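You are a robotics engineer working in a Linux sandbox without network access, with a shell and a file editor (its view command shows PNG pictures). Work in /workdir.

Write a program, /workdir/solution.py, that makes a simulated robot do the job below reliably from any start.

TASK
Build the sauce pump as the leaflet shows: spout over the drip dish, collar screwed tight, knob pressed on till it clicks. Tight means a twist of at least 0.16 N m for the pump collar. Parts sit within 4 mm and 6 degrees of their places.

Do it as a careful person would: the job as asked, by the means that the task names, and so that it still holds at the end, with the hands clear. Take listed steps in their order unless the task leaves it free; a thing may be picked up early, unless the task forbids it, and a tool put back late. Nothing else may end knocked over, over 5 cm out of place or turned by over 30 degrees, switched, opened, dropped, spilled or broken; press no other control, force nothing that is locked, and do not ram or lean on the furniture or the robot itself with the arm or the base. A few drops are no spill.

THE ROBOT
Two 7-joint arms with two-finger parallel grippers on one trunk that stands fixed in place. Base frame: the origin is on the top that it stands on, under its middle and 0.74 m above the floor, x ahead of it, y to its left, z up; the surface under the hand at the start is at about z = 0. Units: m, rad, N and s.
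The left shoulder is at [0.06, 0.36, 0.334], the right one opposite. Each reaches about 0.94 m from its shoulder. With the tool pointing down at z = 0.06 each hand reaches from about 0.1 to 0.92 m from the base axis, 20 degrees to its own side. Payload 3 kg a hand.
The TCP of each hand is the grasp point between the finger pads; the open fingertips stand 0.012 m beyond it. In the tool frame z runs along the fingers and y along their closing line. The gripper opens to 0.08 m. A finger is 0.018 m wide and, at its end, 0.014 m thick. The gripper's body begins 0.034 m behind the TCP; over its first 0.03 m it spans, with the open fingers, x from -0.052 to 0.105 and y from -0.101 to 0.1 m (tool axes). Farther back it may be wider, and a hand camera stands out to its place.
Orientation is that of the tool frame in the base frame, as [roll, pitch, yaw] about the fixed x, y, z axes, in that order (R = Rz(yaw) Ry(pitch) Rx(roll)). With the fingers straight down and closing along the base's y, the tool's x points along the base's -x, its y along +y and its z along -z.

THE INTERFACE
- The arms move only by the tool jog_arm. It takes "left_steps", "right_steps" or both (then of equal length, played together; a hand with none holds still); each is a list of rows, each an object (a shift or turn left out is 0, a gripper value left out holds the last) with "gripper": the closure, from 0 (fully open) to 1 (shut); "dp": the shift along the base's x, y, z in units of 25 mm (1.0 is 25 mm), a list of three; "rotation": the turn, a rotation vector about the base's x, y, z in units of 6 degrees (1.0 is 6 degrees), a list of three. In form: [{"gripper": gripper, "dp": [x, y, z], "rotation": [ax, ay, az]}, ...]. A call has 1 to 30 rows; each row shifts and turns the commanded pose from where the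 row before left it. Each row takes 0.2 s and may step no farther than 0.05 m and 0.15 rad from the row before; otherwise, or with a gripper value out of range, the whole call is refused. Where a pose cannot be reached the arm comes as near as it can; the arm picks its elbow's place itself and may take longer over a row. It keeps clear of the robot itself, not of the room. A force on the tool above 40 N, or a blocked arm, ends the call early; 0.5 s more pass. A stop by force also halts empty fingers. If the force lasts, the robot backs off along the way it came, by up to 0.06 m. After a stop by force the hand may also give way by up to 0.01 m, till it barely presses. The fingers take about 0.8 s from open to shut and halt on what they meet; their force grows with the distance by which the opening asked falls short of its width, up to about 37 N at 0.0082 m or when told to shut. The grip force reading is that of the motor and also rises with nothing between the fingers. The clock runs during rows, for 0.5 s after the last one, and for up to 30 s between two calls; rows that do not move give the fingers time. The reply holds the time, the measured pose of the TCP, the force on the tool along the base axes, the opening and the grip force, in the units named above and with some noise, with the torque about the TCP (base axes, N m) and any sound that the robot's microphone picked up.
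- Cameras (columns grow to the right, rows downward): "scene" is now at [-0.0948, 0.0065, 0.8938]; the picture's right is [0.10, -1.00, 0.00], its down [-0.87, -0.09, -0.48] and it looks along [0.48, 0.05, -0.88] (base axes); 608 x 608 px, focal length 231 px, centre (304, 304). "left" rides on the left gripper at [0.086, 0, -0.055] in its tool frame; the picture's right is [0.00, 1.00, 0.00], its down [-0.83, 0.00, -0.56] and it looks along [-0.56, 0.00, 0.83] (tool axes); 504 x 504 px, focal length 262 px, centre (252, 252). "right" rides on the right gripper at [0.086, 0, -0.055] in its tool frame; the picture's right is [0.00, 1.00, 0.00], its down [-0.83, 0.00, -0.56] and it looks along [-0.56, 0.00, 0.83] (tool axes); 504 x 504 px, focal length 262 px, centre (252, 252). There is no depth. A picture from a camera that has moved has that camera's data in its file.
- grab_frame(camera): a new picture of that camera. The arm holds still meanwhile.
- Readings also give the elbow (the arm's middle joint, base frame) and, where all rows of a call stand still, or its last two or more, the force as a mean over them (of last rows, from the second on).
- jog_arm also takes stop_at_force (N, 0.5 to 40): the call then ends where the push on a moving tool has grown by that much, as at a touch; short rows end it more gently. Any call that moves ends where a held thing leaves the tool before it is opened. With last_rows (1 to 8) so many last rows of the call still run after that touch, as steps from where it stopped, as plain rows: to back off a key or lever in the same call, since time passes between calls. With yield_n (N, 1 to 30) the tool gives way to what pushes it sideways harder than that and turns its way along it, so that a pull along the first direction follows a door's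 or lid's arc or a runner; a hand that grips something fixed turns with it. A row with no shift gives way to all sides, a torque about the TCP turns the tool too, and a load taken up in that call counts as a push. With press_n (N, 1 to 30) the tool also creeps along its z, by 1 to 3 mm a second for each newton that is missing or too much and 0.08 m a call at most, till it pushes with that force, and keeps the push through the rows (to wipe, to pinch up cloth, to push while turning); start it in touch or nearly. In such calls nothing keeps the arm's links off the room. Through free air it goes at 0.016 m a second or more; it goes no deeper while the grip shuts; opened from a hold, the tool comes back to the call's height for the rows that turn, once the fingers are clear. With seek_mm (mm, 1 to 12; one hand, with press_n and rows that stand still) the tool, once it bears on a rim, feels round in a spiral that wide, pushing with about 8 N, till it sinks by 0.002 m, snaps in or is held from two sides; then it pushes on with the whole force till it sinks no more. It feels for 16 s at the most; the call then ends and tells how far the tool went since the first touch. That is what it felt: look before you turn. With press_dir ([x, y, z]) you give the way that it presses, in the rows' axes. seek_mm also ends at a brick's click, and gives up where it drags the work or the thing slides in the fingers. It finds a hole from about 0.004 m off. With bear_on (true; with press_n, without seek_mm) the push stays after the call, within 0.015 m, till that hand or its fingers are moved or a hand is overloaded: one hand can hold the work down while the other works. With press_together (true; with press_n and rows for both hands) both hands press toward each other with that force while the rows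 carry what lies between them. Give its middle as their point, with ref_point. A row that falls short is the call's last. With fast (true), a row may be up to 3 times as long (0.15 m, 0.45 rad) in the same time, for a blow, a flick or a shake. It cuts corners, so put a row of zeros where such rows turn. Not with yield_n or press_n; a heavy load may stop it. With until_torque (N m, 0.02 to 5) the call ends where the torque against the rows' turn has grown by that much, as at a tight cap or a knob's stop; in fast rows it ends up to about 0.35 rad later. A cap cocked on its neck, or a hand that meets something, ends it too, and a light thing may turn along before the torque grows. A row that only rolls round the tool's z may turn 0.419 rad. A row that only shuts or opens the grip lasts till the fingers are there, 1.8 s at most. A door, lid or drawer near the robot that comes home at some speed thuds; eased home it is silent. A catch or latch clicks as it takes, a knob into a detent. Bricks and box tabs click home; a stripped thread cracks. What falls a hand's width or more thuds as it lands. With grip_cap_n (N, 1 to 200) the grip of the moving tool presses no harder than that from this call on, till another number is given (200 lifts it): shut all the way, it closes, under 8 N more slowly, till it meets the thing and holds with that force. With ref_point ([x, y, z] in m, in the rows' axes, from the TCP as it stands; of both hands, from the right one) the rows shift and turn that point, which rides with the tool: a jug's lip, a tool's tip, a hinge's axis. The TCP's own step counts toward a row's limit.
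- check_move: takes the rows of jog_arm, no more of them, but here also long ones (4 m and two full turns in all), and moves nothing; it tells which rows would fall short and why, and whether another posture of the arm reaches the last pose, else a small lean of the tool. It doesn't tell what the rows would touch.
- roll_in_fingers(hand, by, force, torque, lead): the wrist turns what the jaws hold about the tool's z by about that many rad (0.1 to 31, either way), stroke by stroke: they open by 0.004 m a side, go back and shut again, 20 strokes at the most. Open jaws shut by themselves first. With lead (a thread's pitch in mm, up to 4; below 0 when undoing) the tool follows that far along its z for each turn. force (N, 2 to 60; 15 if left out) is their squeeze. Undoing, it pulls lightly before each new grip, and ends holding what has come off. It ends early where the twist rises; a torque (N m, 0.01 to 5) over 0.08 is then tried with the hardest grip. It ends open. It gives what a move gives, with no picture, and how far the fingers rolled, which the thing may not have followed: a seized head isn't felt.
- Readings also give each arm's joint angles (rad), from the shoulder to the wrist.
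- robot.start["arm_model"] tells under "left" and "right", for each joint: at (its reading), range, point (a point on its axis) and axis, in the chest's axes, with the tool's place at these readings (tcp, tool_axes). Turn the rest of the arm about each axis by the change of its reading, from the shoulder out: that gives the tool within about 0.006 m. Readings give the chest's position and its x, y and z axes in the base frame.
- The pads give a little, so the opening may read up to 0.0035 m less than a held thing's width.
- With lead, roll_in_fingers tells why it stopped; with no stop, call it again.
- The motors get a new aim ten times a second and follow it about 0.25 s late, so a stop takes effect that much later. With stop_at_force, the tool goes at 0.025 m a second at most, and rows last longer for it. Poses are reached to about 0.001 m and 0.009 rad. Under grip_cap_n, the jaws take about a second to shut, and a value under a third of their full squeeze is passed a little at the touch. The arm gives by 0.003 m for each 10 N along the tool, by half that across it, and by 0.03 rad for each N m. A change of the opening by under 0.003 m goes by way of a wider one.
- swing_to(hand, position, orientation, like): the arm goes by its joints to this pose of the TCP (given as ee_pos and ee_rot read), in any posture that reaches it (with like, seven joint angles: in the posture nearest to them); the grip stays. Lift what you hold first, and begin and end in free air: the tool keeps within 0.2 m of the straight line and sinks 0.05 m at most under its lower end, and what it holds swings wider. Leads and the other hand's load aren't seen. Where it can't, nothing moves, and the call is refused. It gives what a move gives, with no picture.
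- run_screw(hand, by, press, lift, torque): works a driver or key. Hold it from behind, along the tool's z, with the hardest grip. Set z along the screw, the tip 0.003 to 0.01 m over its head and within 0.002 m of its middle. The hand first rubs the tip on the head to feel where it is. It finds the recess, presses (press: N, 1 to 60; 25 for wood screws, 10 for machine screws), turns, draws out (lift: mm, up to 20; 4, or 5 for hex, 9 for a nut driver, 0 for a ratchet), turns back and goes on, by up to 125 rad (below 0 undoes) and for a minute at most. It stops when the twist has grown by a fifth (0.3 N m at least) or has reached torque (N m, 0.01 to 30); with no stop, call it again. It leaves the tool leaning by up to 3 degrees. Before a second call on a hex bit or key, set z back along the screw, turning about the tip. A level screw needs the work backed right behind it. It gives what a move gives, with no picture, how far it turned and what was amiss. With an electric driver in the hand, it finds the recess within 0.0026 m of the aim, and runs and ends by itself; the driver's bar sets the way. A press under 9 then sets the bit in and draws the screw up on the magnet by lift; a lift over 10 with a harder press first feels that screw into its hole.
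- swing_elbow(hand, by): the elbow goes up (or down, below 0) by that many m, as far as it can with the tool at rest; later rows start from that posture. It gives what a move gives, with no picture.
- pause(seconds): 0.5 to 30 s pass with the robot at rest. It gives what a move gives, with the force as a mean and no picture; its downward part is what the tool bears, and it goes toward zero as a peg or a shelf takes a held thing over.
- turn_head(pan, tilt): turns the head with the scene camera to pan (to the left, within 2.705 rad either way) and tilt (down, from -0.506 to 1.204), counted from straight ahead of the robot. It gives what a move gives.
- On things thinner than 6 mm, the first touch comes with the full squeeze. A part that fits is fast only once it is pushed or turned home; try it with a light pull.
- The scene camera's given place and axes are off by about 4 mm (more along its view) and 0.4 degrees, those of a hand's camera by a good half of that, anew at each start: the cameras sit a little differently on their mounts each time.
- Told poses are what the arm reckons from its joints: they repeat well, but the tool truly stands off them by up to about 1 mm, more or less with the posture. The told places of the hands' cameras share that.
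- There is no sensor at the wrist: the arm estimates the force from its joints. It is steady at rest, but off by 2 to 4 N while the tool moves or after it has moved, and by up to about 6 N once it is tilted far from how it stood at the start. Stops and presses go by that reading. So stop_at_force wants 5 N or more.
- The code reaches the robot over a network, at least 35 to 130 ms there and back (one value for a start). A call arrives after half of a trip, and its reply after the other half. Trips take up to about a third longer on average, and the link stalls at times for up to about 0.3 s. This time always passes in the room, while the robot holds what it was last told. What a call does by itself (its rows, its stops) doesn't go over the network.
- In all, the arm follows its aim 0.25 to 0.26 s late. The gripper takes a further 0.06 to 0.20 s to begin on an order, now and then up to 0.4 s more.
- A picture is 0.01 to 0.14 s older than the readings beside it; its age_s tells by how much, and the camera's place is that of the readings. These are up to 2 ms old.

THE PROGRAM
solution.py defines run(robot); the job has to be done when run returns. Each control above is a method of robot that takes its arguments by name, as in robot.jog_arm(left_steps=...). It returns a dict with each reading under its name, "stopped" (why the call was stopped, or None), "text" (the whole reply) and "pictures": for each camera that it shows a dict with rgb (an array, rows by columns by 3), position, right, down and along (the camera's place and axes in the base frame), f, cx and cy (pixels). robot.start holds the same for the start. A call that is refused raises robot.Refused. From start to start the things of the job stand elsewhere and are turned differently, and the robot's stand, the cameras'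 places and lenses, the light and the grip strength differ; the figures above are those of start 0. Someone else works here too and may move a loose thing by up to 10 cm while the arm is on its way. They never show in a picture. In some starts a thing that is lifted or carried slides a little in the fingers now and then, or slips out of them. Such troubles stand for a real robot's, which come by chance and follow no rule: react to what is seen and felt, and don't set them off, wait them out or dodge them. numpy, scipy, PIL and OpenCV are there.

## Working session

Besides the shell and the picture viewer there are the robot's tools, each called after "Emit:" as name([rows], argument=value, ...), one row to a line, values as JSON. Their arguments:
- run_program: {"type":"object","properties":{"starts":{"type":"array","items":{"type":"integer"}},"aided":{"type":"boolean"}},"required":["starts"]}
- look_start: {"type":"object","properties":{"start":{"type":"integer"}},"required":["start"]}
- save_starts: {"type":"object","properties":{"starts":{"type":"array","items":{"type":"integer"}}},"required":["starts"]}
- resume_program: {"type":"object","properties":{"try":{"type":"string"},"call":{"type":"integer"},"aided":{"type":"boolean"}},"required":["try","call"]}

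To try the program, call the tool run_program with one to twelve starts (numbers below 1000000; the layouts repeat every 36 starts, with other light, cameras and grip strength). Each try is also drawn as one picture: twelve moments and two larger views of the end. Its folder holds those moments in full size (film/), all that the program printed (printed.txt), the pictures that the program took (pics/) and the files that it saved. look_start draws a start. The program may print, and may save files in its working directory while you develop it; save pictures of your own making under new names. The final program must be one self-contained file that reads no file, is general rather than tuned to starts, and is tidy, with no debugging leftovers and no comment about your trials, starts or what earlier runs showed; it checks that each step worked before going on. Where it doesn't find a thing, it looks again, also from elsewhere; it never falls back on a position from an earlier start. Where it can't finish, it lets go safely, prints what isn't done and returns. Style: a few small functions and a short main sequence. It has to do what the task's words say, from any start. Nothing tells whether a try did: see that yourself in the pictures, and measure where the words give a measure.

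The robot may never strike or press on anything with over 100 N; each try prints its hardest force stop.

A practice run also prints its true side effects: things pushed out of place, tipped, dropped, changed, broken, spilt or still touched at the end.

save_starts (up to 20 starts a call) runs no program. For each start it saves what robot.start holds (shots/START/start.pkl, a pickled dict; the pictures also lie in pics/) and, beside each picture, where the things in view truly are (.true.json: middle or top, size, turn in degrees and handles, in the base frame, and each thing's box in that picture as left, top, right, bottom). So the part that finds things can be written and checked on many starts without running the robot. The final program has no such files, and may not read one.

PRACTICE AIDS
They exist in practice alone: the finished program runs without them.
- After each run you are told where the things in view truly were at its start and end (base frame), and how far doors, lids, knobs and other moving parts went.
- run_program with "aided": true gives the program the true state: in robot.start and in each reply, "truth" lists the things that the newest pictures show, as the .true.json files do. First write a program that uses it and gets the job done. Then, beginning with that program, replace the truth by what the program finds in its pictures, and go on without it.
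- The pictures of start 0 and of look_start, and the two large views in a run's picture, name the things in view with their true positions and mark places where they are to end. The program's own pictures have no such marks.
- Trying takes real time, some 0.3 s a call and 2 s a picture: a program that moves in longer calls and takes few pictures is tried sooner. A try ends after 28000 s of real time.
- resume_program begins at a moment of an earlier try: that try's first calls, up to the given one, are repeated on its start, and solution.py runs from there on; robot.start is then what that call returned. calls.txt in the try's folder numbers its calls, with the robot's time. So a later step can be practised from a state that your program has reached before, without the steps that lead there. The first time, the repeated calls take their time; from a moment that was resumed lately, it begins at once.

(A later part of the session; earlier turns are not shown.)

View /workdir/v/a.png

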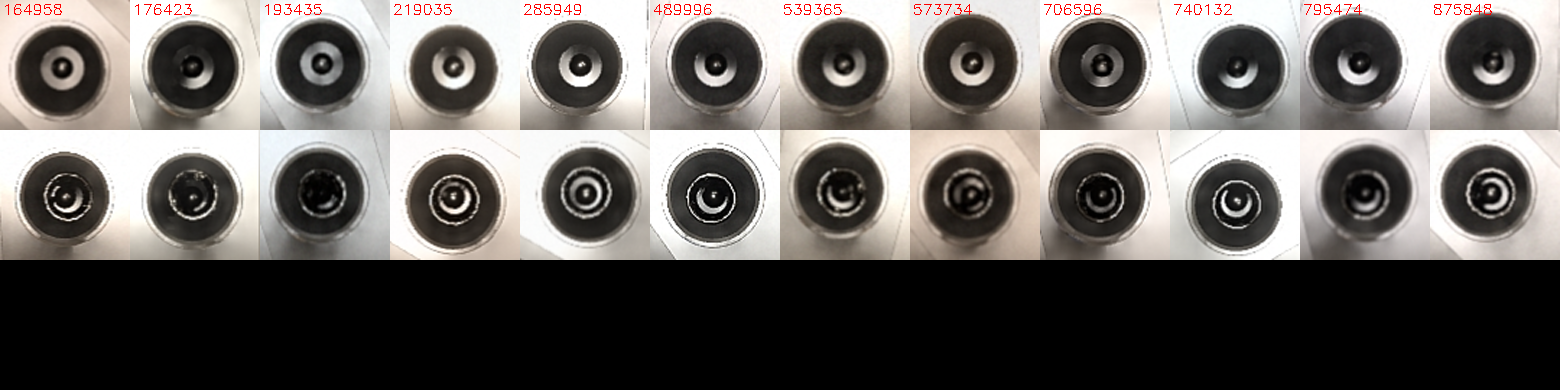

